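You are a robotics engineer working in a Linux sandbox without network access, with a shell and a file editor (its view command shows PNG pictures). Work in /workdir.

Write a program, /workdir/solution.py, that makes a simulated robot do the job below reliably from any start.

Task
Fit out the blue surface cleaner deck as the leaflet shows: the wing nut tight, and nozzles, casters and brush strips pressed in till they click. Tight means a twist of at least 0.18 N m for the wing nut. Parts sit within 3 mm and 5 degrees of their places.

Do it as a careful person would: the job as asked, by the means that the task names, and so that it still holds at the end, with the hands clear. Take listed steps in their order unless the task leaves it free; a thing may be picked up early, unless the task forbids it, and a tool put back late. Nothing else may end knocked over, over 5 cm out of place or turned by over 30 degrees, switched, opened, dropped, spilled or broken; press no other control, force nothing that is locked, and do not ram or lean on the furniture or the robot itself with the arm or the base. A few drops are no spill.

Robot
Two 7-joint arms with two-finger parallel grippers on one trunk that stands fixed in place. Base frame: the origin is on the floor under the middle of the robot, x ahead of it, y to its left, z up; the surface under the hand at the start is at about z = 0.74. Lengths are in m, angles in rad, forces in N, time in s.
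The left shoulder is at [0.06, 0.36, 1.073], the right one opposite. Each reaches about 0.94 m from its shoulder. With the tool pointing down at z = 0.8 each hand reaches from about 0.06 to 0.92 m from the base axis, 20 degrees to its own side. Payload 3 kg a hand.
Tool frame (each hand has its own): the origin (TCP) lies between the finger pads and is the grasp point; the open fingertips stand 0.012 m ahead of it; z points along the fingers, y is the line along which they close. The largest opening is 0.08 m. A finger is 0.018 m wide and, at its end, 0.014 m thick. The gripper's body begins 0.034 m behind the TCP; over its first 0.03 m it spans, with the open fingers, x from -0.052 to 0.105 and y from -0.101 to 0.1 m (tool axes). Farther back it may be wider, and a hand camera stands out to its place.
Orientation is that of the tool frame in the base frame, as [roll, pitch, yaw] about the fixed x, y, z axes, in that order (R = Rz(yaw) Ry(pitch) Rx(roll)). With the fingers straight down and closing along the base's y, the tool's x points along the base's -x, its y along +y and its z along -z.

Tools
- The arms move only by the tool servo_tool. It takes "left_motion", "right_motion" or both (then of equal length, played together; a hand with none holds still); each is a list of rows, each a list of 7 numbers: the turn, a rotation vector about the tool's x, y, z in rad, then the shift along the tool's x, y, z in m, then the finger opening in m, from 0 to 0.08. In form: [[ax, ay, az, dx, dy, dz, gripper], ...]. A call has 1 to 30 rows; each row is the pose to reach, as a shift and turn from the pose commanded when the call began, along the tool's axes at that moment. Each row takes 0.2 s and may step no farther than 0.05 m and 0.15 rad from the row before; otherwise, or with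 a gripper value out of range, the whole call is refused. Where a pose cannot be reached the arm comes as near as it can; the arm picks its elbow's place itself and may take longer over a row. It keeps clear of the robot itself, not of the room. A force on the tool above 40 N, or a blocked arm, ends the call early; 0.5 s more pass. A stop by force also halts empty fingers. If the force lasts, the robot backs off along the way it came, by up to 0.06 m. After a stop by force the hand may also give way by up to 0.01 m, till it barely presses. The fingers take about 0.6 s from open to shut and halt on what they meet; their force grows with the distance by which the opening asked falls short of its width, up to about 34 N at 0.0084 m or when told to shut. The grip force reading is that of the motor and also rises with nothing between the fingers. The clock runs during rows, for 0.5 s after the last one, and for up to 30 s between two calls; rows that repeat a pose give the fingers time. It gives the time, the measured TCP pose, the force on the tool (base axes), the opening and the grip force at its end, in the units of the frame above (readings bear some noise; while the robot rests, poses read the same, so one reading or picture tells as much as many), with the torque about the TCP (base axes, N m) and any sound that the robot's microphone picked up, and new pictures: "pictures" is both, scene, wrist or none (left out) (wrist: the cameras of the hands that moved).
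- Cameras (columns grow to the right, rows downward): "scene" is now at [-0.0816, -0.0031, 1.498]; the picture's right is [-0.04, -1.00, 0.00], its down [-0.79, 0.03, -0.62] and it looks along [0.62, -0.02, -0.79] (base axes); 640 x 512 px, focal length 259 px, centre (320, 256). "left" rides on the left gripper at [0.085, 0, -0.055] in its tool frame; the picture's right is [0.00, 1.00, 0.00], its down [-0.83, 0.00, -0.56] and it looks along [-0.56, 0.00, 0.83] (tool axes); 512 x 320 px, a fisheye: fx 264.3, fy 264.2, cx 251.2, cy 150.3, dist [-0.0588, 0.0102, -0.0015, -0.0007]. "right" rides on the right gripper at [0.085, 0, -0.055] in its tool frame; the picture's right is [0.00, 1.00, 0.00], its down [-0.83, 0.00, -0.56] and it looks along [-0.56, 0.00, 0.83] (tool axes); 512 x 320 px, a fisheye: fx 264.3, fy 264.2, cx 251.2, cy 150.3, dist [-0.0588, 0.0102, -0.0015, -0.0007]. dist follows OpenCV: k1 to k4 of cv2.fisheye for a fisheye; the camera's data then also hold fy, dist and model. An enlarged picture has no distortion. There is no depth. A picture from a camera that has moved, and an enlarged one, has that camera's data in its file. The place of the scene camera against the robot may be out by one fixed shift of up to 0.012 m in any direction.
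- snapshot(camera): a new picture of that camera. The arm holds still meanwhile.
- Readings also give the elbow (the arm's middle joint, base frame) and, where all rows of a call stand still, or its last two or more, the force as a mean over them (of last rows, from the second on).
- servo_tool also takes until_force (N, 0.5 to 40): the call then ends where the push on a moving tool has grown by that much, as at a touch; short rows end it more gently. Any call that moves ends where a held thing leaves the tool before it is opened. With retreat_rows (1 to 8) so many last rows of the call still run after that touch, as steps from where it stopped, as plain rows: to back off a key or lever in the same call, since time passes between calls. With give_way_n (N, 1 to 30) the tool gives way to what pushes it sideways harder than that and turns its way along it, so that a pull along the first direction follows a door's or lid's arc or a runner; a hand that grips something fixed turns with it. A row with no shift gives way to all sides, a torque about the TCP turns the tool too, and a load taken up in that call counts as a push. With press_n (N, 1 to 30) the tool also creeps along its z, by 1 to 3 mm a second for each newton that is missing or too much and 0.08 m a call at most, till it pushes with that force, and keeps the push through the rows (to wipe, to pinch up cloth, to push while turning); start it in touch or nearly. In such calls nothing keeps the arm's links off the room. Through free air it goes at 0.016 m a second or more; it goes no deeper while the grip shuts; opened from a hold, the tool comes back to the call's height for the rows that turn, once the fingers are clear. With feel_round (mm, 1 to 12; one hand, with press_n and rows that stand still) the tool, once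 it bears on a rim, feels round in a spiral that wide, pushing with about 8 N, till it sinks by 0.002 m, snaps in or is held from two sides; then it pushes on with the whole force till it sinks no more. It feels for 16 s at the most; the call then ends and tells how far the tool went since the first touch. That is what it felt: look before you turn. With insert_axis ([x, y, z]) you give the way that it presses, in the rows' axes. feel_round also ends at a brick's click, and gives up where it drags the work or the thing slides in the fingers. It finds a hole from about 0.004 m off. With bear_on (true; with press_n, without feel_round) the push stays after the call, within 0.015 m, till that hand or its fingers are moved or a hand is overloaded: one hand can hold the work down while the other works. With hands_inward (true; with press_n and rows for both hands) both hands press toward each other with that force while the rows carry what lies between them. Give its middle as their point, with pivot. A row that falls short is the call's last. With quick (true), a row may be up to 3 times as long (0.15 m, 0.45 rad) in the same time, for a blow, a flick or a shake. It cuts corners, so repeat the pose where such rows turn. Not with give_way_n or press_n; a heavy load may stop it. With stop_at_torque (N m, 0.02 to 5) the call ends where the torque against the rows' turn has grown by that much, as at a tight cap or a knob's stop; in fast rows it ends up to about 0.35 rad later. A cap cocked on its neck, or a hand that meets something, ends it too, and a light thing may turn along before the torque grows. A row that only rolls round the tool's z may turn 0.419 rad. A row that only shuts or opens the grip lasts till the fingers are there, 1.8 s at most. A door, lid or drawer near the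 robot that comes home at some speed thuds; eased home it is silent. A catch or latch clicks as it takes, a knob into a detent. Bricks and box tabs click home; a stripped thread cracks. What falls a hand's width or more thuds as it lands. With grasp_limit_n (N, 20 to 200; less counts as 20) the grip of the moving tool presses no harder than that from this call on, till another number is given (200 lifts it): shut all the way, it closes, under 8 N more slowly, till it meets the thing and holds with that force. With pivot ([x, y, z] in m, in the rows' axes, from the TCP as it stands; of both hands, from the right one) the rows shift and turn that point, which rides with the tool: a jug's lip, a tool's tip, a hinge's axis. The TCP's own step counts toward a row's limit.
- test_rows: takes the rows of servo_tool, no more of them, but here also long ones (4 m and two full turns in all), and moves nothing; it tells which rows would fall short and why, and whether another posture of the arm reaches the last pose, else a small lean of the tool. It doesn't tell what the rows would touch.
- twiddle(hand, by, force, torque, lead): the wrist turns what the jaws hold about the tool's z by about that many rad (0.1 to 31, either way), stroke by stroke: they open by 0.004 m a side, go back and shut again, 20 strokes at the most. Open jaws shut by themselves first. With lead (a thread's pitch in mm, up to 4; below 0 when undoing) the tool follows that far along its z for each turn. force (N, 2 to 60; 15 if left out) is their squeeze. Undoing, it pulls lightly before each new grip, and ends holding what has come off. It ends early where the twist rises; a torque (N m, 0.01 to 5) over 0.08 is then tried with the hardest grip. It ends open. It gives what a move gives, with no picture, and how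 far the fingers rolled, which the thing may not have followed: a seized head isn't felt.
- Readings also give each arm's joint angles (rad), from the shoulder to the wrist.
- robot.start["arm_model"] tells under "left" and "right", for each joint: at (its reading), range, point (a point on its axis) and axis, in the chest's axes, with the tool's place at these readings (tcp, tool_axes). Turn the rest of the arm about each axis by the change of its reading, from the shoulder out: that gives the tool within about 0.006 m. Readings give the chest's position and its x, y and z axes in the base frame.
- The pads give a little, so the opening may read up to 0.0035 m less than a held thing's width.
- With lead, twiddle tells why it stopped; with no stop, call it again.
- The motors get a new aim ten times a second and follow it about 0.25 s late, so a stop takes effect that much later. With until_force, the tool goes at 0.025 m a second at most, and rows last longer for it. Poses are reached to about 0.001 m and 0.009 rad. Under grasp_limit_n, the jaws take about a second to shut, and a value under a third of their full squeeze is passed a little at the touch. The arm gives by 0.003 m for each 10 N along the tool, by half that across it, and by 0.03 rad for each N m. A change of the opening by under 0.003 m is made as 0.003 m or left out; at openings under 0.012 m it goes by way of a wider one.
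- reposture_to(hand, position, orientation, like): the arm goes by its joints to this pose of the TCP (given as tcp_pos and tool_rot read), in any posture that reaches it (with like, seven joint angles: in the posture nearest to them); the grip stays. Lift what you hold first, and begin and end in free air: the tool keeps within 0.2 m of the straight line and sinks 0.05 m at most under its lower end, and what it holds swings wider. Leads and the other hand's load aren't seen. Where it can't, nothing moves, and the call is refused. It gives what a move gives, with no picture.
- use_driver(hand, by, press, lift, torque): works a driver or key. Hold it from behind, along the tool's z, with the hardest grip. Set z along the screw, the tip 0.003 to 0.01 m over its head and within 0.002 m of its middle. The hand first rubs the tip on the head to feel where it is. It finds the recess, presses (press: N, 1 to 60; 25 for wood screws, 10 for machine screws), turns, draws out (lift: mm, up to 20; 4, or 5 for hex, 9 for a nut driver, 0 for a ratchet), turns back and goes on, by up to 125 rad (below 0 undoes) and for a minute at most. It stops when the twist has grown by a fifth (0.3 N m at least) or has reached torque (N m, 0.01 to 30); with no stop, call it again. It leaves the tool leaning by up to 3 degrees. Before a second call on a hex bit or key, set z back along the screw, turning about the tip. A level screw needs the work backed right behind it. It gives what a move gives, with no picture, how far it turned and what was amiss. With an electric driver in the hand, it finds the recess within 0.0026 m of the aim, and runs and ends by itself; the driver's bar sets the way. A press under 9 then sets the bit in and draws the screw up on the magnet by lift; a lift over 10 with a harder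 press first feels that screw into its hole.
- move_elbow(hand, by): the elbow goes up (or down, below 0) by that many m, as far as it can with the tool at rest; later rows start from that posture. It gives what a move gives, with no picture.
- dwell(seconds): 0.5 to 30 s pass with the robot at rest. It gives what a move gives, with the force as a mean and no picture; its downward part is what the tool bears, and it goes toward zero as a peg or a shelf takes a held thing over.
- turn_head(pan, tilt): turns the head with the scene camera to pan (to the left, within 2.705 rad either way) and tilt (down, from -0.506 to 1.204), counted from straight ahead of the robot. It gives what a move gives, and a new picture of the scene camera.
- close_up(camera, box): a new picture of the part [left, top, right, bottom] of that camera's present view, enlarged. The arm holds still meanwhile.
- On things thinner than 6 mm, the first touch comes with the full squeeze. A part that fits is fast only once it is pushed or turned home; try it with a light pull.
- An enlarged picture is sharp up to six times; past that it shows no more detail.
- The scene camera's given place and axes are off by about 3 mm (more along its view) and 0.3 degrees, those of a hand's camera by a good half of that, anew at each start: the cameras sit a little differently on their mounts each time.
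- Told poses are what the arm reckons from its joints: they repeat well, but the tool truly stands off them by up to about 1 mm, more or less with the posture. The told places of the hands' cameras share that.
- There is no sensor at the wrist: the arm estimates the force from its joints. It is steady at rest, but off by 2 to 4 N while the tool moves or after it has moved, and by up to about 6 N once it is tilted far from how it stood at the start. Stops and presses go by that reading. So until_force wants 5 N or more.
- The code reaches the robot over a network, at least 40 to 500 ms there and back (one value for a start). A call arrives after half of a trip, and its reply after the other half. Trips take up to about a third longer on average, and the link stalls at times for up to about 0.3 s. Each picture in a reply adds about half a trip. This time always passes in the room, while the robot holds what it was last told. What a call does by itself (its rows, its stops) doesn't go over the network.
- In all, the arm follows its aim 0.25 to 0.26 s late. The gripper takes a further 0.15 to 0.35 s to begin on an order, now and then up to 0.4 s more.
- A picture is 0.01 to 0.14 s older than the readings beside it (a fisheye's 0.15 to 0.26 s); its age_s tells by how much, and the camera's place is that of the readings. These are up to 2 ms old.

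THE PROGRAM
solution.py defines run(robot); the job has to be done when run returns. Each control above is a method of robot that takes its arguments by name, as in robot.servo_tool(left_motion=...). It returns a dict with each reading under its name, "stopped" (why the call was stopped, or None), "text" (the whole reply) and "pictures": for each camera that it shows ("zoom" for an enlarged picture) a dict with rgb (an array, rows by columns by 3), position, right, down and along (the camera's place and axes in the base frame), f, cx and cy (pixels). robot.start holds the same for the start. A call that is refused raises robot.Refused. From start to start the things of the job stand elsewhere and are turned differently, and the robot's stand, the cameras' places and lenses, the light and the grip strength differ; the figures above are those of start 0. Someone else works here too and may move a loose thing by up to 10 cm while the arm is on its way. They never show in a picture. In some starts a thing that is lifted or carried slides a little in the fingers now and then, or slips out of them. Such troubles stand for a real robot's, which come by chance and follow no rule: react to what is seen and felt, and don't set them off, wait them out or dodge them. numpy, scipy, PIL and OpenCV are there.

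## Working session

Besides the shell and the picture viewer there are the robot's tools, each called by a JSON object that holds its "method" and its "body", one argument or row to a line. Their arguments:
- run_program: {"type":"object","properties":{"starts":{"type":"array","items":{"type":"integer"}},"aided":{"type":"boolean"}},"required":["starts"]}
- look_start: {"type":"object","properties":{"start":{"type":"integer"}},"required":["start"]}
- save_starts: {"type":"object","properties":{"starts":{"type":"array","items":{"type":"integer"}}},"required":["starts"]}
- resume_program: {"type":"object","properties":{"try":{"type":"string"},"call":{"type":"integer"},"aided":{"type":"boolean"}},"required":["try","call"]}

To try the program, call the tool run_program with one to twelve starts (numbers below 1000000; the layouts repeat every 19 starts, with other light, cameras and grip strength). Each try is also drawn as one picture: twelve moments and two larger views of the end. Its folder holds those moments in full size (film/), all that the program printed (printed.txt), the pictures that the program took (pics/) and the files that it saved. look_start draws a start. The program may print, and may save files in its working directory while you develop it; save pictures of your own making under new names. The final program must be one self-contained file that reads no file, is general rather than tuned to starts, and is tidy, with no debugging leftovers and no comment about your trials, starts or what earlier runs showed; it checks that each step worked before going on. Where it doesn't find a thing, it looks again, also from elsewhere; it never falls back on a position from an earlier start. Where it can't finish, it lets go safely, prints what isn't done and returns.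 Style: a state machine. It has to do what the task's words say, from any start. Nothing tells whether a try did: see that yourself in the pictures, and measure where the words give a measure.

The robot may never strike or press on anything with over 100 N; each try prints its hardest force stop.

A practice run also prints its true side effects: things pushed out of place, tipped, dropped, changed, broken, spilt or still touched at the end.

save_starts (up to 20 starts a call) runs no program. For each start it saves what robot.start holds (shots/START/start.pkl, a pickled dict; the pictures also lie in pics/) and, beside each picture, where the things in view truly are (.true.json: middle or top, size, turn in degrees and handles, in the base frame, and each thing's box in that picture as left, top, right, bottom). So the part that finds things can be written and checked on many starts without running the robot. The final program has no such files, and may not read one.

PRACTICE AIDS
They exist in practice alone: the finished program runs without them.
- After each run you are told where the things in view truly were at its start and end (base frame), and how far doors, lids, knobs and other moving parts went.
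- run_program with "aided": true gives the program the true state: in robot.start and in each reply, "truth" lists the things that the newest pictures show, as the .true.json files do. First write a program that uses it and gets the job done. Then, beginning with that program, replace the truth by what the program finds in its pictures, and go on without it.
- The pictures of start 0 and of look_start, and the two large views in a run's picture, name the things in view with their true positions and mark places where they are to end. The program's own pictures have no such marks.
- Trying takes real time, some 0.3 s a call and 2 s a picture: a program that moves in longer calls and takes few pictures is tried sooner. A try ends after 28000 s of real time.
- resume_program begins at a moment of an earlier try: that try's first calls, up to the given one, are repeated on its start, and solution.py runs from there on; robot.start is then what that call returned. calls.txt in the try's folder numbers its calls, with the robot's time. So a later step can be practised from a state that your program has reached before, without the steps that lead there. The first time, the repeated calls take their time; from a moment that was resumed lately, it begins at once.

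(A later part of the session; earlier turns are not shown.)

```bash
cd /workdir/dev; cat p3_fit.py p3_more.py
```

```text
# ---------------------------------------------------------------- pictures

# Ranges of hue, saturation and lightness; the bench has lightness 1.
COLOURS = {"red": ((-20, 10), (0.33, 1), (0.3, 9)), "green": ((100, 160), (0.47, 1), (0.25, 9)),
           "brass": ((35, 64), (0.56, 1), (0.4, 9)), "wood": ((12, 44), (0.16, 0.68), (0.5, 9)),
           "blue": ((205, 240), (0.4, 1), (0.3, 9)), "black": ((0, 360), (0, 0.45), (0, 0.6)),
           "white": ((0, 360), (0, 0.3), (1.25, 9))}


def camera_pose(picture):
    axes = np.array([picture["right"], picture["down"], picture["along"]], float).T
    return frame(Rotation.from_matrix(axes).as_matrix(), picture["position"])


class View:
    """A picture without distortion, with its camera's pose and the things that hide parts of it."""

    def __init__(self, picture, pose, screens=()):
        self.rgb = np.asarray(picture["rgb"])
        self.f = picture["f"]
        self.middle = np.array([picture["cx"], picture["cy"]]) - 0.5
        self.size = np.array(self.rgb.shape[1::-1])
        self.pose, self.eye = pose, pose[:3, 3]
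        self.screens, self.known = list(screens), []
        self.slopes = {}

    def project(self, points):
        local = (np.asarray(points) - self.eye) @ self.pose[:3, :3]
        return self.middle + self.f * local[..., :2] / np.maximum(local[..., 2:], 1e-3)

    def on_level(self, pixels, z):
        """Where the rays through these pixels meet a level plane."""
        flat = (np.asarray(pixels, float) - self.middle) / self.f
        rays = np.concatenate([flat, np.ones_like(flat[..., :1])], axis=-1) @ self.pose[:3, :3].T
        return self.eye + rays * ((z - self.eye[2]) / np.minimum(rays[..., 2:], -1e-3))

    def shows(self, points, owner=None):
        """Which points are in the picture and hidden by nothing, leaving aside the shape that they belong to."""
        pixels = self.project(points)
        shown = np.all((pixels >= 2) & (pixels <= self.size - 3), axis=-1)
        for shape, pose in self.screens:
            if shape is not owner:
                back = inverse(pose)
                shown[shown] = ~shape.hidden(carry(back, points[shown]), carry(back, self.eye))
        return shown

    def scale(self, point):
        """Pixels to the metre at that point."""
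        return self.f / max(norm(point - self.eye), 0.02)

    def masks(self):
        """For each colour, where the picture has it.  Colours are judged against the grey of the bench."""
        soft = cv2.GaussianBlur(self.rgb.astype(np.float32), (0, 0), 0.7) + 1
        width, height = self.size // 5
        inner = soft[height:-height, width:-width]
        plain = inner[(np.ptp(inner, axis=2) < 0.2 * inner.max(axis=2)) & (inner.max(axis=2) > 50)]
        grey = np.median(plain, axis=0) if len(plain) > 2000 else np.float32(110)
        hue, depth, light = cv2.split(cv2.cvtColor(soft / grey, cv2.COLOR_RGB2HSV))
        masks = {colour: ((hue - hues[0]) % 360 <= hues[1] - hues[0]) & (depth >= depths[0]) & (depth <= depths[1])
                 & (light >= lights[0]) & (light <= lights[1]) for colour, (hues, depths, lights) in COLOURS.items()}
        widest = int(min(0.055 * self.scale(self.on_level(self.size / 2, TABLE)), 250))
        masks["black"] &= light < 0.58 * cv2.morphologyEx(light, cv2.MORPH_CLOSE, np.ones((widest, widest)))
        masks["bright"] = masks["white"] & (light > 1.3 * cv2.morphologyEx(light, cv2.MORPH_OPEN, np.ones((widest, widest))))
        return masks

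    def outline(self, shape, pose, grow=0.0):
        """The pixels that a thing covers."""
        mask = np.zeros(self.size[::-1], np.uint8)
        for solid in shape.solids:
            corners = carry(pose, solid.corners)
            if ((corners - self.eye) @ self.pose[:3, 2]).min() > 0.01:
                cv2.fillConvexPoly(mask, cv2.convexHull(np.round(self.project(corners)).astype(np.int32)), 1)
        return cv2.distanceTransform(1 - mask, cv2.DIST_L2, 3) <= grow * self.scale(self.on_level(self.size / 2, TABLE))

    def covered(self, shape):
        """The pixels of the things of that shape which are known already."""
        return np.any([self.outline(shape, pose, 3 * MM) for other, pose in self.known if other is shape], axis=0)

    def blobs(self, colour, z, skip=False):
        """The patches of a colour, large ones first: the middle pixel of each, and its area at about that height."""
        mask = (self.masks[colour] & ~np.asarray(skip)).astype(np.uint8)
        _, _, stats, middles = cv2.connectedComponentsWithStats(cv2.morphologyEx(mask, cv2.MORPH_CLOSE, np.ones((3, 3))))
        return [(middle, count / self.scale(self.on_level(middle, z)) ** 2)
                for middle, count in sorted(zip(middles[1:], stats[1:, 4]), key=lambda blob: -blob[1]) if count > 5]

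    def slope(self, blur):
        """The picture's slopes along its columns and rows, at about that blur."""
        level = int(np.clip(round(2 * np.log2(max(blur, 0.7))), -1, 7))
        if level not in self.slopes:
            sigma = 2 ** (level / 2)
            soft = cv2.GaussianBlur(self.rgb.astype(np.float32), (0, 0), sigma)
            gain = np.hypot(sigma, 1.0) * 2.5 / 8
            self.slopes[level] = [cv2.Sobel(soft, cv2.CV_32F, *d) * gain for d in ((1, 0), (0, 1))]
        return self.slopes[level]


def sample(image, pixels):
    pixels = pixels.astype(np.float32)
    return cv2.remap(image, pixels[..., 0], pixels[..., 1], cv2.INTER_LINEAR, borderMode=cv2.BORDER_REPLICATE)


class Match:
    """The picture's edges next to the edges of a shape at a pose."""

    def __init__(self, shape, pose, view, reach):
        shown = shape.visible(carry(inverse(pose), view.eye))
        self.whole = shape.weight[shown].sum()
        shown = shown[view.shows(carry(pose, shape.points[shown]), shape)]
        self.view, self.local, self.shown = view, shape.points[shown], shape.weight[shown].sum()
        scale = view.scale(carry(pose, shape.centre))
        points = carry(pose, self.local)
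        pixels = view.project(points)
        along, dark = (view.project(points + way[shown] @ pose[:3, :3].T * 1e-4) - pixels
                       for way in (shape.along, shape.dark))
        self.share = shape.weight[shown] * np.minimum(norm(along) / 1e-4 / scale, 1)
        along = unit(along)
        self.across = along[:, ::-1] * [1, -1]
        self.span = max(reach * scale, 2.0)
        self.edge, self.clear = pixels, np.zeros(len(pixels))
        if len(pixels):
            self.search(pixels, along, np.sign(np.sum(dark * self.across, axis=1)))

    def search(self, pixels, along, dark_side):
        steps = np.linspace(-1, 1, 21) * self.span
        probes = pixels[:, None] + steps[None, :, None] * self.across[:, None]
        dx, dy = (sample(s, probes) for s in self.view.slope(self.span / 7))
        square, aslant = (dx * d[:, 0, None, None] + dy * d[:, 1, None, None] for d in (self.across, along))
        square, aslant = norm(square) * (square.sum(axis=2) * dark_side[:, None] <= 0), norm(aslant)
        rise = square[:, 1:-1]
        peak = (rise >= square[:, :-2]) & (rise > square[:, 2:]) & (rise > 9) & (rise > 1.6 * aslant[:, 1:-1])
        merit = peak * rise / (rise + 40) * np.exp(-0.5 * (steps[1:-1] / (0.6 * self.span)) ** 2)
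        rows, best = np.arange(len(pixels)), merit.argmax(axis=1) + 1
        before, at, after = (square[rows, best + k] for k in (-1, 0, 1))
        between = np.clip(0.5 * (before - after) / np.minimum(before - 2 * at + after, -1e-6), -0.5, 0.5)
        self.edge = pixels + (steps[best] + between * (steps[1] - steps[0]))[:, None] * self.across
        self.clear = (merit.max(axis=1) > 0) * at / (at + 20)

    def misses(self, pose):
        return np.sum((self.edge - self.view.project(carry(pose, self.local))) * self.across, axis=1)

    def equations(self, pose, centre):
        """Normal equations for a small turn about the centre and a shift."""
        points, rot = carry(pose, self.local), self.view.pose[:3, :3]
        local = (points - self.view.eye) @ rot
        depth = local[:, 2:]
        pull = np.hstack([self.across, -np.sum(self.across * local[:, :2], axis=1, keepdims=True) / depth])
        pull = pull * self.view.f / depth @ rot.T
        rows, miss = np.hstack([np.cross(points - centre, pull), pull]), self.misses(pose)
        weight = self.share * self.clear / (1 + (miss / (0.3 * self.span)) ** 2) ** 2 / (0.5 * self.span) ** 2
        return rows.T @ (rows * weight[:, None]), rows.T @ (miss * weight)


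class Fit:
    """A pose fitted to pictures: score is the share of the edges in view that were found, seen the share in view."""

    def __init__(self, shape, guess, views, leeway, reaches, axes=None):
        """leeway: how far the guess may be out, as three turns and three shifts along these axes."""
        basis = np.kron(np.eye(2), np.eye(3) if axes is None else axes[:3, :3])
        stiffness = basis @ np.diag(1 / np.square(leeway)) @ basis.T
        pose, home = guess, carry(guess, shape.centre)
        for reach in reaches:
            matches = [Match(shape, pose, view, reach * MM) for view in views]
            for _ in range(3):
                centre = carry(pose, shape.centre)
                lhs = stiffness.copy()
                rhs = -stiffness @ np.concatenate([rotvec_of(pose @ inverse(guess)), centre - home])
                for match in matches:
                    a, b = match.equations(pose, centre)
                    lhs, rhs = lhs + a, rhs + b
                step = np.linalg.solve(lhs, rhs)
                pose = shift(*step[3:]) @ turn_about(centre, step[:3]) @ pose
        found = sum((m.share * (m.clear > 0) * (np.abs(m.misses(pose)) < 0.45 * m.span)).sum() for m in matches)
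        self.pose, self.matches = pose, matches
        self.score = found / max(sum(m.share.sum() for m in matches), 1e-6)
        self.seen = sum(m.shown for m in matches) / max(sum(m.whole for m in matches), 1e-6)


# ---------------------------------------------------------------- telling things by colour and outline

def resting(shape, down):
    """The shape as it rests on the side that faces about that way, with its lowest point at z = 0."""
    planes = ConvexHull(shape.corners).equations
    climb = planes[:, :3] @ unit(down)
    depth = -(planes[:, :3] @ shape.cloud.mean(axis=0) + planes[:, 3])
    pose = swing(planes[(climb / depth).argmax(), :3], -Z)
    return shift(z=-carry(pose, shape.corners)[:, 2].min()) @ pose


def look_up(maps, layers, pixels):
    """Values from maps that have an empty border of one pixel."""
    at = np.clip(np.round(pixels).astype(int) + 1, 0, np.array(maps.shape[:0:-1]) - 1)
    return maps[layers, at[..., 1], at[..., 0]]


class Looks:
    """How a kind of thing shows: a patch of colour with an area in a range (mm2) round a mark.

    It rests on one of the sides that are listed, the likely ones first; None stands for upright as drawn.
    It looks the same again after a turn by period.  Grain is the size of the finest detail that tells,
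    and least is the merit from which on a fit counts.
    """

    def __init__(self, kind, colour, mark, areas, sides, grain, least, period=360):
        self.shape, self.colour, self.mark, self.least = SHAPES[kind], colour, np.array(mark) * MM, least
        self.areas, self.grain, self.period = np.array(areas) * MM ** 2, grain * MM, period * DEG
        self.rests = [[np.eye(4) if down is None else resting(self.shape, down) for down in group] for group in sides]

    def paint_share(self, pose, view):
        """How much of the thing's paint shows where it should, and how many spots of it should show."""
        spots = carry(pose, self.shape.paint[~self.shape.hidden(self.shape.paint, carry(inverse(pose), view.eye))])
        pixels = np.round(view.project(spots[view.shows(spots, self.shape)])).astype(int)
        near = cv2.dilate(view.masks[self.colour].astype(np.uint8), np.ones((3, 3)))
        return near[pixels[:, 1], pixels[:, 0]].sum() / max(len(pixels), 1), len(pixels)

    def evidence(self, view, grain):
        """Maps of where an edge of each of eight directions, or else the paint, lies within grain pixels."""
        dx, dy = view.slope(grain / 3)
        most = (dx * dx + dy * dy).argmax(axis=2)[..., None]
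        dx, dy = (np.take_along_axis(d, most, axis=2)[..., 0] for d in (dx, dy))
        steep, way = np.hypot(dx, dy), np.arctan2(dy, dx)
        maps = [np.minimum(steep / 22, 1) * (steep > 8) * (np.abs(np.cos(way - k * np.pi / 8)) > 0.93) for k in range(8)]
        reach = cv2.getStructuringElement(cv2.MORPH_ELLIPSE, (2 * int(grain / 2) + 1,) * 2)
        maps = [cv2.dilate(m.astype(np.float32), reach) for m in maps] + [view.masks[self.colour]]
        return np.pad(np.array(maps, np.float32) * ~view.covered(self.shape), ((0, 0), (1, 1), (1, 1)))

    def witnesses(self, view, pose):
        """Points on the thing's edges and paint that face the view, the map of evidence for each, and its weight."""
        shape, eye = self.shape, carry(inverse(pose), view.eye)
        shown, paint = shape.visible(eye), shape.paint[~shape.hidden(shape.paint, eye)]
        shown = shown[::len(shown) // 150 + 1]
        points = carry(pose, shape.points[shown])
        along = view.project(points + shape.along[shown] @ pose[:3, :3].T * 1e-4) - view.project(points)
        ways = np.round(np.arctan2(along[:, 1], along[:, 0]) * 8 / np.pi + 4).astype(int) % 8
        counts = [len(shown), len(paint)]
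        return (np.vstack([points, carry(pose, paint)]), np.append(ways, np.full(len(paint), 8)),
                np.repeat([2, 1] / np.maximum(counts, 1), counts))

    def guesses(self, view, pixel, floor, rests, slack):
        """Poses on that floor with the mark within slack of the pixel, the most promising first."""
        shape, found = self.shape, []
        scale = view.scale(view.on_level(pixel, floor))
        grain = max(self.grain * scale, 2)
        maps = self.evidence(view, grain)
        steps = np.arange(-np.ceil(slack * scale / grain), np.ceil(slack * scale / grain) + 1) * grain
        shifts = cuboid(steps, steps, (0,))[:, :2]
        turns = int(self.period * norm(shape.corners - self.mark).max() * scale / grain / 1.5) + 1
        for rest, yaw in itertools.product(rests, np.arange(turns) * self.period / turns):
            pose = shift(z=floor) @ turn(Z, yaw) @ rest
            mark = carry(pose, self.mark)
            pose = shift(*view.on_level(pixel, mark[2]) - mark) @ pose
            points, layers, weights = self.witnesses(view, pose)
            merit = look_up(maps, layers, view.project(points) + shifts[:, None]) @ weights
            pose = shift(*view.on_level(pixel + shifts[merit.argmax()], mark[2]) - carry(pose, self.mark)) @ pose
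            found.append((merit.max(), pose))
        return [pose for _, pose in sorted(found, key=lambda guess: -guess[0])]

    def settle(self, guess, views, slack):
        """The fit of a thing that rests on something level, and its merit."""
        reaches = [reach for reach in (24, 12, 6, 3, 1.5, 0.8) if 0.3 * self.grain <= reach * MM <= 1.5 * slack]
        tilt = 0.3 * MM / self.shape.radius
        fit = Fit(self.shape, guess, views, [tilt, tilt, slack / self.shape.radius, slack, slack, 0.2 * MM], reaches)
        paint = max(self.paint_share(fit.pose, view)[0] for view in views)
        fit.merit = fit.score * min(0.6 + 0.6 * paint, 1) * min(fit.seen / 0.5, 1)
        return fit

    def polish(self, fit, views):
        """Tries for a better fit from the pose found, and from slightly turned ones."""
        centre = carry(fit.pose, self.shape.centre)
        for way in (0, 1, -1):
            guess = turn_about(centre, Z * way * self.grain / self.shape.radius) @ fit.pose
            fit = max(fit, self.settle(guess, views, self.grain), key=lambda fit: fit.merit)
        return fit

    def search(self, view, pixel, floors, slack):
        """The best fit of the thing with its mark within slack of the pixel."""
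        best = None
        for rests in self.rests:
            for floor in floors:
                tried = []
                for guess in self.guesses(view, pixel, floor, rests, slack):
                    if len(tried) < 3 or len(tried) < 6 and all(gap_between(guess, other)[1] > 0.3 for other in tried):
                        tried.append(guess)
                fit = max((self.settle(guess, [view], 2 * self.grain) for guess in tried), key=lambda fit: fit.merit)
                fit = self.polish(fit, [view])
                best = fit if best is None or fit.merit > best.merit else best
            if best.merit > 0.55:
                break
        return best

    def ranked(self, views, poses, shifts, grain, screened=True):
        """The poses, each with the best of these shifts, in the order of the evidence that the views give for them."""
        maps, found = [self.evidence(view, grain * view.scale(poses[0][:3, 3])) for view in views], []
        for pose in poses:
            votes = 0
            for view, evidence in zip(views, maps):
                points, layers, weights = self.witnesses(view, pose)
                weights = weights * view.shows(points, self.shape) if screened else weights
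                votes = votes + look_up(evidence, layers, view.project(points + shifts[:, None])) @ weights
            found.append((votes.max(), shift(*shifts[votes.argmax()]) @ pose))
        return [pose for _, pose in sorted(found, key=lambda guess: -guess[0])]

    def in_grip(self, views, tool, held):
        """The fit of a thing that was last known at held in the tool's frame, and may have slid between the pads."""
        shape, leeway, grain = self.shape, [0.03, 0.1, 0.05, 3 * MM, 0.5 * MM, 3 * MM], 0.6 * self.grain
        first = best = Fit(shape, tool @ held, views, leeway, (3, 1.5, 0.8, 0.6), tool)
        steps = np.arange(-7, 8) * grain
        shifts = cuboid(steps, (0,), steps) @ tool[:3, :3].T
        for spins_tried in ((0,), (-15, 15, -30, 30))[:1 + (shape.radius < 0.06)]:
            if best.score > 0.62:
                break
            poses = [tool @ turn(Y, pitch) @ held @ turn(Z, spin * DEG)
                     for pitch, spin in itertools.product(np.arange(-16, 17) * grain / shape.radius, spins_tried)]
            guesses = self.ranked(views, poses, shifts, grain)[:20]
            guesses += [tool @ shift(*slid) @ held for slid in cuboid(steps[1::2], (0,), steps[1::2]) if 0 in spins_tried]
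            for guess in guesses:
                fit = Fit(shape, guess, views, leeway, (2, 1.5, 0.8, 0.6), tool)
                if fit.score * min(fit.seen / max(first.seen, 0.01), 1) > best.score + (0.1 if best is first else 0):
                    best = fit
        return best

    def tumble(self, views, strange):
        """Poses of any tilt whose paint lies on its colour in the views, and covers the strange pixels of it."""
        chance, middle = np.random.default_rng(0), self.shape.paint.mean(axis=0)
        paint, clues, seeds = chance.permutation(self.shape.paint)[:48] - middle, [], []
        for view, mask in zip(views, strange):
            if mask.any():
                pixels, scale = np.argwhere(mask)[:, ::-1], view.scale(view.on_level(view.size / 2, TABLE))
                far = cv2.distanceTransform(np.uint8(~view.masks[self.colour]), cv2.DIST_L2, 3) / scale
                clues.append((view, np.pad(np.minimum(far, 0.008) - 0.008, 1)[None], chance.choice(pixels, 32), scale))
                seeds.append(view.on_level(chance.choice(pixels, 3000), TABLE + chance.uniform(0, 0.13, (3000, 1))))
        if len(clues) < 2:
            return []

        def misfit(rots, middles):
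            points, total = paint @ np.swapaxes(rots, 1, 2) + middles[:, None], 0
            for view, far, targets, scale in clues:
                pixels = view.project(points)
                apart = cdist(targets, pixels.reshape(-1, 2)).reshape(len(targets), len(rots), -1).min(axis=2) / scale
                total = total + look_up(far, 0, pixels).mean(axis=1) + np.clip(apart, 1.5 * self.grain, 0.02).mean(axis=0)
            return total + 3 * np.maximum(TABLE - points[..., 2].min(axis=1), 0)

        rots = Rotation.random(3000 * len(seeds), chance).as_matrix()
        middles = np.concatenate(seeds) - spun(rots, chance.choice(paint, len(rots)))
        misfits = misfit(rots, middles)
        for spread in np.geomspace(0.012, 0.0008, 120):
            best = np.argsort(misfits)[:max(int(0.86 * len(rots)), 100)]
            rots, middles, misfits = rots[best], middles[best], misfits[best]
            turns, shifts = spread * chance.standard_normal((2, len(rots), 3)) * chance.random((2, len(rots), 1))
            trial = Rotation.from_rotvec(1.5 * turns / norm(paint).max()).as_matrix() @ rots, middles + shifts
            misses = misfit(*trial)
            better = misses < misfits
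            rots[better], middles[better], misfits[better] = trial[0][better], trial[1][better], misses[better]
        return [frame(rots[k], middles[k] - rots[k] @ middle) for k in np.argsort(misfits)]

    def anyhow(self, views, strange, possible):
        """The best fit of the thing in any possible pose to views from several sides."""
        shape, guesses, fits = self.shape, self.tumble(views, strange), []
        if guesses and shape.radius < 0.06:
            middle, steps = carry(guesses[0], shape.paint.mean(axis=0)), self.grain * np.arange(-1.5, 2) * 1.3
            poses = [turn_about(middle, rotvec) @ guesses[0] for rotvec in Rotation.random(2500, 0).as_rotvec()]
            poses = self.ranked(views, poses, cuboid(steps, steps, steps), 1.5 * self.grain, False)
            guesses = guesses[:30] + list(itertools.islice(filter(possible, poses), 70))
        leeway = [0.3 if shape.radius < 0.06 else 0.1] * 3 + [4 * MM] * 3
        for count, reaches in ((100, (4, 2.5, 1.5)), (30, (4, 2.5, 1.5)), (12, (2.5, 1.5, 1))):
            fits = [Fit(shape, guess, views, leeway, reaches) for guess in guesses[:count]]
            for fit in fits:
                paint = np.median([self.paint_share(fit.pose, view)[0] for view in views])
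                fit.merit = fit.score * min(0.4 + paint, 1) * np.sqrt(fit.seen)
            fits = sorted((fit for fit in fits if possible(fit.pose)), key=lambda fit: -fit.merit)
            guesses = [fit.pose for fit in fits]
        return fits[0] if fits else None

    def spill(self, pose, view):
        """How much of the thing's surroundings has its colour too."""
        around = view.outline(self.shape, pose, 3 * self.grain) & ~view.outline(self.shape, pose, self.grain)
        around &= ~view.covered(self.shape)
        return view.masks[self.colour][around].sum() / max(around.sum(), 1)


LOOKS = {kind: Looks(kind, *rest) for kind, *rest in (
    ("bearing", "red", (0, 0, 9), (25, 600), [[-Z]], 2, 0.38, 0),
    ("caster", "red", (5, 0, 31), (150, 3000), [[Y, -Y], [None, X, -X]], 2.5, 0.39),
    ("nozzle", "green", (0, 0, 7), (50, 1000), [[X], [None, Z, X - Z / 2]], 2, 0.39),
    ("nut", "brass", (0, 0, 9), (25, 900), [[Y, Y + X / 3, Y - X / 3], [-Z, Z]], 2, 0.39),
    ("bar", "brass", (92, 0, 12), (25, 700), [[-Z], [Z, Y]], 3, 0.31),
    ("strip", "black", (115, 0, 16), (500, 16000), [[-Z], [Z, X, -X]], 4, 0.75),
    ("backing", "black", (115, 0, 16), (500, 16000), [], 2.5, 0.4),
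    ("block", "wood", (0, 0, 22), (6000, 45000), [[-Z]], 5, 0.5, 180),
    ("deck", "blue", (0, 0, 55), (30000, 120000), [[None]], 4, 0.3, 90),
    ("stand", "bright", (0, 0, 14), (250, 3200), [[None]], 3, 0.7, 0),
    ("leaflet", "white", (78, 0, 135), (40000, 300000), [[None]], 10, 0.5))}


def close_looks(kind):
    return LOOKS["backing" if kind == "strip" else kind]
```

```bash
cd /workdir/dev; cat p7_plan.py
```

```text
# ---------------------------------------------------------------- planning

HOVER = 0.06


def backed(tool, distance):
    return tool @ shift(z=-distance)


def raised(pose, height):
    return shift(z=height) @ pose


class Visit:
    """A hand at a part: its grip, its pose there, and the pose and posture from which it comes."""

    def __init__(self, hand, grip, tool, opening, hover, joints, cost):
        self.hand, self.grip, self.tool, self.opening = hand, grip, tool, opening
        self.hover, self.joints, self.cost = hover, joints, cost

    @property
    def part(self):
        return self.tool @ inverse(self.grip.pose)


class Handover:
    def __init__(self, giver, taker, cost):
        self.giver, self.taker, self.cost = giver, taker, cost


class Planner:
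    """Finds how one part gets to its seat.  The seats are the poses that count as its place.

    Plans keep some room in reserve, which may be used up once the part is held.
    """

    def __init__(self, pilot, room, kind, seats, rise, held):
        self.arms, self.failed, self.middle = pilot.rig.arms, pilot.failed, pilot.meeting_point()
        self.room, self.kind, self.seats, self.rise = room, kind, seats, rise
        self.hands = [hand for hand in HANDS if hand != pilot.bench.holder]
        self.shape, self.postures, self.settings = SHAPES[kind], {}, {}
        self.slack, self.margin = (2 * MM, 0.04) if held else (0, 0.14)
        fitting = [grip for grip in GRIPS[kind] if grip.fitting and self.straddles(grip, grip.width + 10 * MM)]
        self.fitting = sorted(fitting, key=lambda grip: grip.awkwardness)

    def easiest(self, hand, pose):
        """A few of the least strained postures at the pose, and their strains."""
        key = (hand, *np.round(pose[:3].ravel(), 4) + 0.0)
        if key not in self.postures:
            joints = self.arms[hand].postures(pose, self.margin)
            strain = self.arms[hand].strain(joints)
            best = np.argsort(strain)[:12:2]
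            self.postures[key] = joints[best], strain[best]
        return self.postures[key]

    def least_strain(self, hand, pose):
        return self.easiest(hand, pose)[1].min(initial=np.inf)

    def posture(self, hand, poses):
        """Strain and posture at the first pose, from which the arm can follow on through the others."""
        arm = self.arms[hand]
        joints, strain = self.easiest(hand, poses[-1])
        if not len(joints) or any(who == hand and alike(poses[0], pose) for who, pose in self.failed):
            return None
        good = self.room.arm_clear(arm, joints)
        for pose in poses[-2::-1]:
            joints, reached = arm.track(joints, pose, self.margin)
            good &= reached
        if not good.any():
            return None
        strain = np.where(good, np.maximum(strain, arm.strain(joints)), np.inf)
        return strain.min(), joints[strain.argmin()]

    def straddles(self, grip, opening):
        """Whether the pads, and nothing else of the hand, meet the part."""
        local = carry(inverse(grip.pose), self.shape.cloud)
        spot = carry(inverse(grip.pose), grip.spot)
        gaps = hand_gaps(local, opening, grip.width + 1.5 * MM)
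        return abs(spot[0]) < 8 * MM and -6 * MM < spot[2] < 10 * MM and gaps[:3].min() > 0 and gaps[3:].min() > 3 * MM

    def picks(self, part):
        """The ways to take the part from where it lies, best first."""
        visits, support = [], carry(part, self.shape.corners)[:, 2].min()
        for grip in GRIPS[self.kind]:
            tool = part @ grip.pose
            if tilt_of(tool) > 53 * DEG or abs(tool[2, 1]) > 0.15 or grip.lean:
                continue
            spot = carry(part, grip.spot)
            tool = turn_about(spot, rotvec_of(swing(tool[:3, 1], tool[:3, 1] * [1, 1, 0]))) @ tool
            tool = raised(tool, max(support + 1.2 * MM - carry(tool, PAD)[:, 2].min(), 0))
            grip = grip.moved_to(inverse(part) @ tool)
            for play, cost in ((16 * MM, 0), (10 * MM, 0.3), (6 * MM, 1)):
                opening = grip.width + play
                room = self.room.hand_room(tool, opening, grip.width)
                if room > 0 and self.straddles(grip, opening):
                    break
            else:
                continue
            if not all(self.room.hand_room(backed(tool, back), opening) > 0 for back in (0.015, 0.035, HOVER)):
                continue
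            cost += grip.cost + (tilt_of(tool) / (45 * DEG)) ** 2
            for hand in self.hands:
                found = self.posture(hand, [backed(tool, HOVER), tool])
                if found:
                    visits.append(Visit(hand, grip, tool, opening, backed(tool, HOVER), found[1], cost + found[0]))
        return sorted(visits, key=lambda visit: visit.cost)

    def setting(self, hand, grip, part, rise):
        """The visit that sets the part down from above at that pose, if there is room and reach."""
        tool, opening = part @ grip.pose, min(grip.width + 10 * MM, OPEN)
        key = (hand, grip.width, *np.round(tool[:3].ravel(), 4) + 0.0)
        if key not in self.settings:
            poses = [tool, raised(tool, rise / 2), raised(tool, rise), backed(tool, 0.02), backed(tool, 0.045)]
            clear = all(self.room.hand_room(pose, opening, grip.width) > -self.slack for pose in poses)
            self.settings[key] = clear and self.posture(hand, [raised(tool, rise), backed(tool, 0.045), tool])
        found = self.settings[key]
        return found and Visit(hand, grip, tool, opening, raised(tool, rise), found[1], found[0] + grip.awkwardness)

    def seating(self, hand, grip):
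        """The best way to put the part in its place with this grip."""
        if not grip.fitting:
            return None
        strains = [self.least_strain(hand, seat @ grip.pose) for seat in self.seats]
        visits = (self.setting(hand, grip, self.seats[k], self.rise) for k in np.argsort(strains) if strains[k] < np.inf)
        return next(filter(None, visits), None)

    @staticmethod
    def between_hands(giving, taking):
        """The room that two hands on one part leave each other, as one comes and the other goes."""
        room = np.inf
        for moving, still in ((taking, giving), (giving, taking)):
            cloud = carry(inverse(moving.pose) @ still.pose, hand_cloud(round(still.width / MM)))
            for back in (0, 0.012, 0.03):
                gaps = hand_gaps(cloud + back * Z, moving.width + 9 * MM, moving.width)
                room = min(room, (gaps - MARGINS).min())
                if room <= 0:
                    return room
        return room

    def meeting(self, giver, giving, taking):
        """Where in free air both arms hold the part at ease."""
        taker = OTHER[giver]
        across = unit((backed(taking.pose, 0.2) - backed(giving.pose, 0.2))[:3, 3])
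        down = giving.pose[:3, 2] + taking.pose[:3, 2] + 0.01 * giving.pose[:3, 0]
        down = unit(down - across * (down @ across))
        side = self.arms[taker].side * Y
        level = frame(np.column_stack([side, -Z, np.cross(side, -Z)]) @ np.array([across, down, np.cross(across, down)]))
        level = level @ shift(*-(giving.spot + taking.spot) / 2)
        best = None
        for roll, pitch, yaw in itertools.product((0, -25, 25), (0, -25, -50), (0, -35, 35)):
            part = shift(*self.middle) @ turn(Z, yaw * DEG) @ turn(X, roll * DEG) @ turn(Y, pitch * DEG) @ level
            give, take = part @ giving.pose, part @ taking.pose
            gives = self.posture(giver, [give, backed(give, HOVER), give])
            if not gives or (best and gives[0] >= best.cost):
                continue
            takes = self.posture(taker, [backed(take, HOVER), take])
            if not takes or (best and gives[0] + takes[0] >= best.cost):
                continue
            apart = cKDTree(link_points(self.arms[giver], gives[1])).query(link_points(self.arms[taker], takes[1]))[0]
            if apart.min() > 2.4 * LINK_RADIUS and min(self.room.hand_room(tool, OPEN) for tool in (give, take)) > 0.015:
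                best = Handover(Visit(giver, giving, give, giving.width + 9 * MM, give, gives[1], 0),
                                Visit(taker, taking, take, taking.width + 12 * MM, backed(take, HOVER), takes[1], 0),
                                gives[0] + takes[0])
                if best.cost < 0.6:
                    break
        return best

    def handover(self, hand, grip, limit=np.inf):
        """The best way to pass the part to the other hand, in a grip with which that can seat it.

        A strip that is held from its top is not passed: it is taken anew from the bench more surely.
        """
        options = []
        for taking in self.fitting if self.kind != "strip" or tilt_of(grip.pose) > 62 * DEG else ():
            if taking.awkwardness + 1.5 >= limit or (options and taking.awkwardness + 1.5 > min(options)[0]):
                break
            seating = self.seating(OTHER[hand], taking)
            room = self.between_hands(grip, taking) if seating and seating.cost + 1.5 < limit else -1
            if room > -self.slack:
                options.append((seating.cost + 1.5 + max(1 - room / (2 * MM), 0), len(options), taking))
        best = None
        for cost, _, taking in sorted(options)[:4]:
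            if cost >= limit:
                break
            meeting = self.meeting(hand, grip, taking)
            if meeting and cost + meeting.cost / 2 < limit:
                best, limit = meeting, cost + meeting.cost / 2
                best.cost = limit
        return best

    def onward(self, hand, grip, limit=np.inf):
        """What a hand that holds the part should do with it: seat it or hand it over."""
        seating = self.seating(hand, grip)
        if seating and seating.cost < limit:
            return self.handover(hand, grip, seating.cost - 1) or seating
        return self.handover(hand, grip, limit)

    def best_pick(self, picks, limit=12):
        """The pick that leads to the seat in the easiest way, with the cost of all that."""
        best = None
        for pick in picks:
            onward = pick.cost < limit and self.onward(pick.hand, pick.grip, limit - pick.cost)
            if onward:
                best, limit = pick, pick.cost + onward.cost
        return best, limit

    def tight_grip(self, part, grip, knobs):
        """The grip turned and slid by five knobs from -1 to 1 and centred on the part: its room, pose and opening."""
        cloud, spot = carry(part, self.shape.cloud), carry(part, grip.spot)
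        yaw, pitch, roll = knobs[:3] * [12, 10, 8] * DEG
        rot = (turn(Z, yaw) @ part @ grip.pose @ turn(Y, pitch) @ turn(X, roll))[:3, :3]
        tool = frame(rot, spot - rot @ [7.5 * knobs[3], 0, 2.5 + 7.5 * knobs[4]] * MM)
        tips = carry(tool, hand_corners(grip.width + 8 * MM)[0])[:, 2].min()
        tool = raised(tool, max(cloud[:, 2].min() + 1.2 * MM - tips, 0))
        local = carry(inverse(tool), cloud)
        between = local[(np.abs(local[:, 0]) < 10 * MM) & (np.abs(local[:, 2] + 11 * MM) < 24 * MM), 1]
        spot = carry(inverse(tool), spot)
        widest = grip.width + 8 * MM + 0.03 * grip.lean
        if not len(between) or np.ptp(between) > widest or abs(spot[0]) > 8 * MM or spot[2] > 10.5 * MM:
            return -1, tool, OPEN
        tool, opening = tool @ shift(y=(between.max() + between.min()) / 2), np.ptp(between) + 5 * MM
        own = hand_gaps(carry(inverse(tool), cloud), opening)[3:].min() - 2 * MM
        return min(own, *(self.room.hand_room(backed(tool, back), opening, grip.width) for back in (0, 0.02))), tool, opening

    def tight_picks(self, part):
        """Less sure ways to take a part from a tight place, those with the most room first."""
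        starts, visits, chance = [], [], np.random.default_rng(0)
        for grip in GRIPS[self.kind]:
            tool = part @ grip.pose
            if tilt_of(tool) < 55 * DEG and min(self.least_strain(hand, tool) for hand in self.hands) < 9:
                for knobs in cuboid((0,), (-0.9, 0, 0.9), (0.7,)):
                    knobs = np.append([0, 0], knobs)
                    starts.append((self.tight_grip(part, grip, knobs)[0], grip, knobs))
        for room, grip, knobs in sorted(starts, key=lambda start: -start[0])[:16]:
            for spread in np.linspace(0.8, 0.1, 60):
                trial = np.clip(knobs + spread * chance.standard_normal(5) * (chance.random(5) < 0.6), -1, 1)
                room, knobs = max((room, knobs), (self.tight_grip(part, grip, trial)[0], trial), key=lambda pair: pair[0])
            _, tool, opening = self.tight_grip(part, grip, knobs)
            if room > 0 and all(self.room.hand_room(backed(tool, back), opening) > 0 for back in (0.04, HOVER)):
                grip = Grip(inverse(part) @ tool, grip.spot, grip.width, grip.cost + 3 * abs(tool[2, 1]), False, grip.lean)
                for hand in self.hands:
                    found = self.posture(hand, [backed(tool, HOVER), tool])
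                    if found:
                        cost = found[0] + grip.cost + max(8 - 2 * room / MM, 0)
                        visits.append(Visit(hand, grip, tool, opening, backed(tool, HOVER), found[1], cost))
        return sorted(visits, key=lambda visit: visit.cost)

    def layings(self, hand, grip, lay, spots):
        """The ways to put the part down with much room round it: as it lay before, or else with the hand upright.

        The last of them is to put it back where it lay.
        """
        for rest, least, spot in itertools.product((lay, DOWN @ inverse(grip.pose)), (0.029, 0.012), spots):
            visits = []
            for yaw in np.arange(12) * 30 * DEG if tilt_of(rest @ grip.pose) < 66 * DEG else ():
                part = turn(Z, yaw) @ rest
                tips = carry(part @ grip.pose, hand_corners(grip.width + 10 * MM)[0])[:, 2].min()
                lowest = min(carry(part, self.shape.corners)[:, 2].min(), tips - MM)
                part = shift(*spot - [*carry(part, self.shape.centre)[:2], lowest]) @ part
                if self.room.gap(carry(part, self.shape.cloud[::5])) > least:
                    visits.append(self.setting(hand, grip, part, 0.05))
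            yield from sorted(filter(None, visits), key=lambda visit: visit.cost)[:2]
        yield from filter(None, [self.setting(hand, grip, lay, 0.05)])
```

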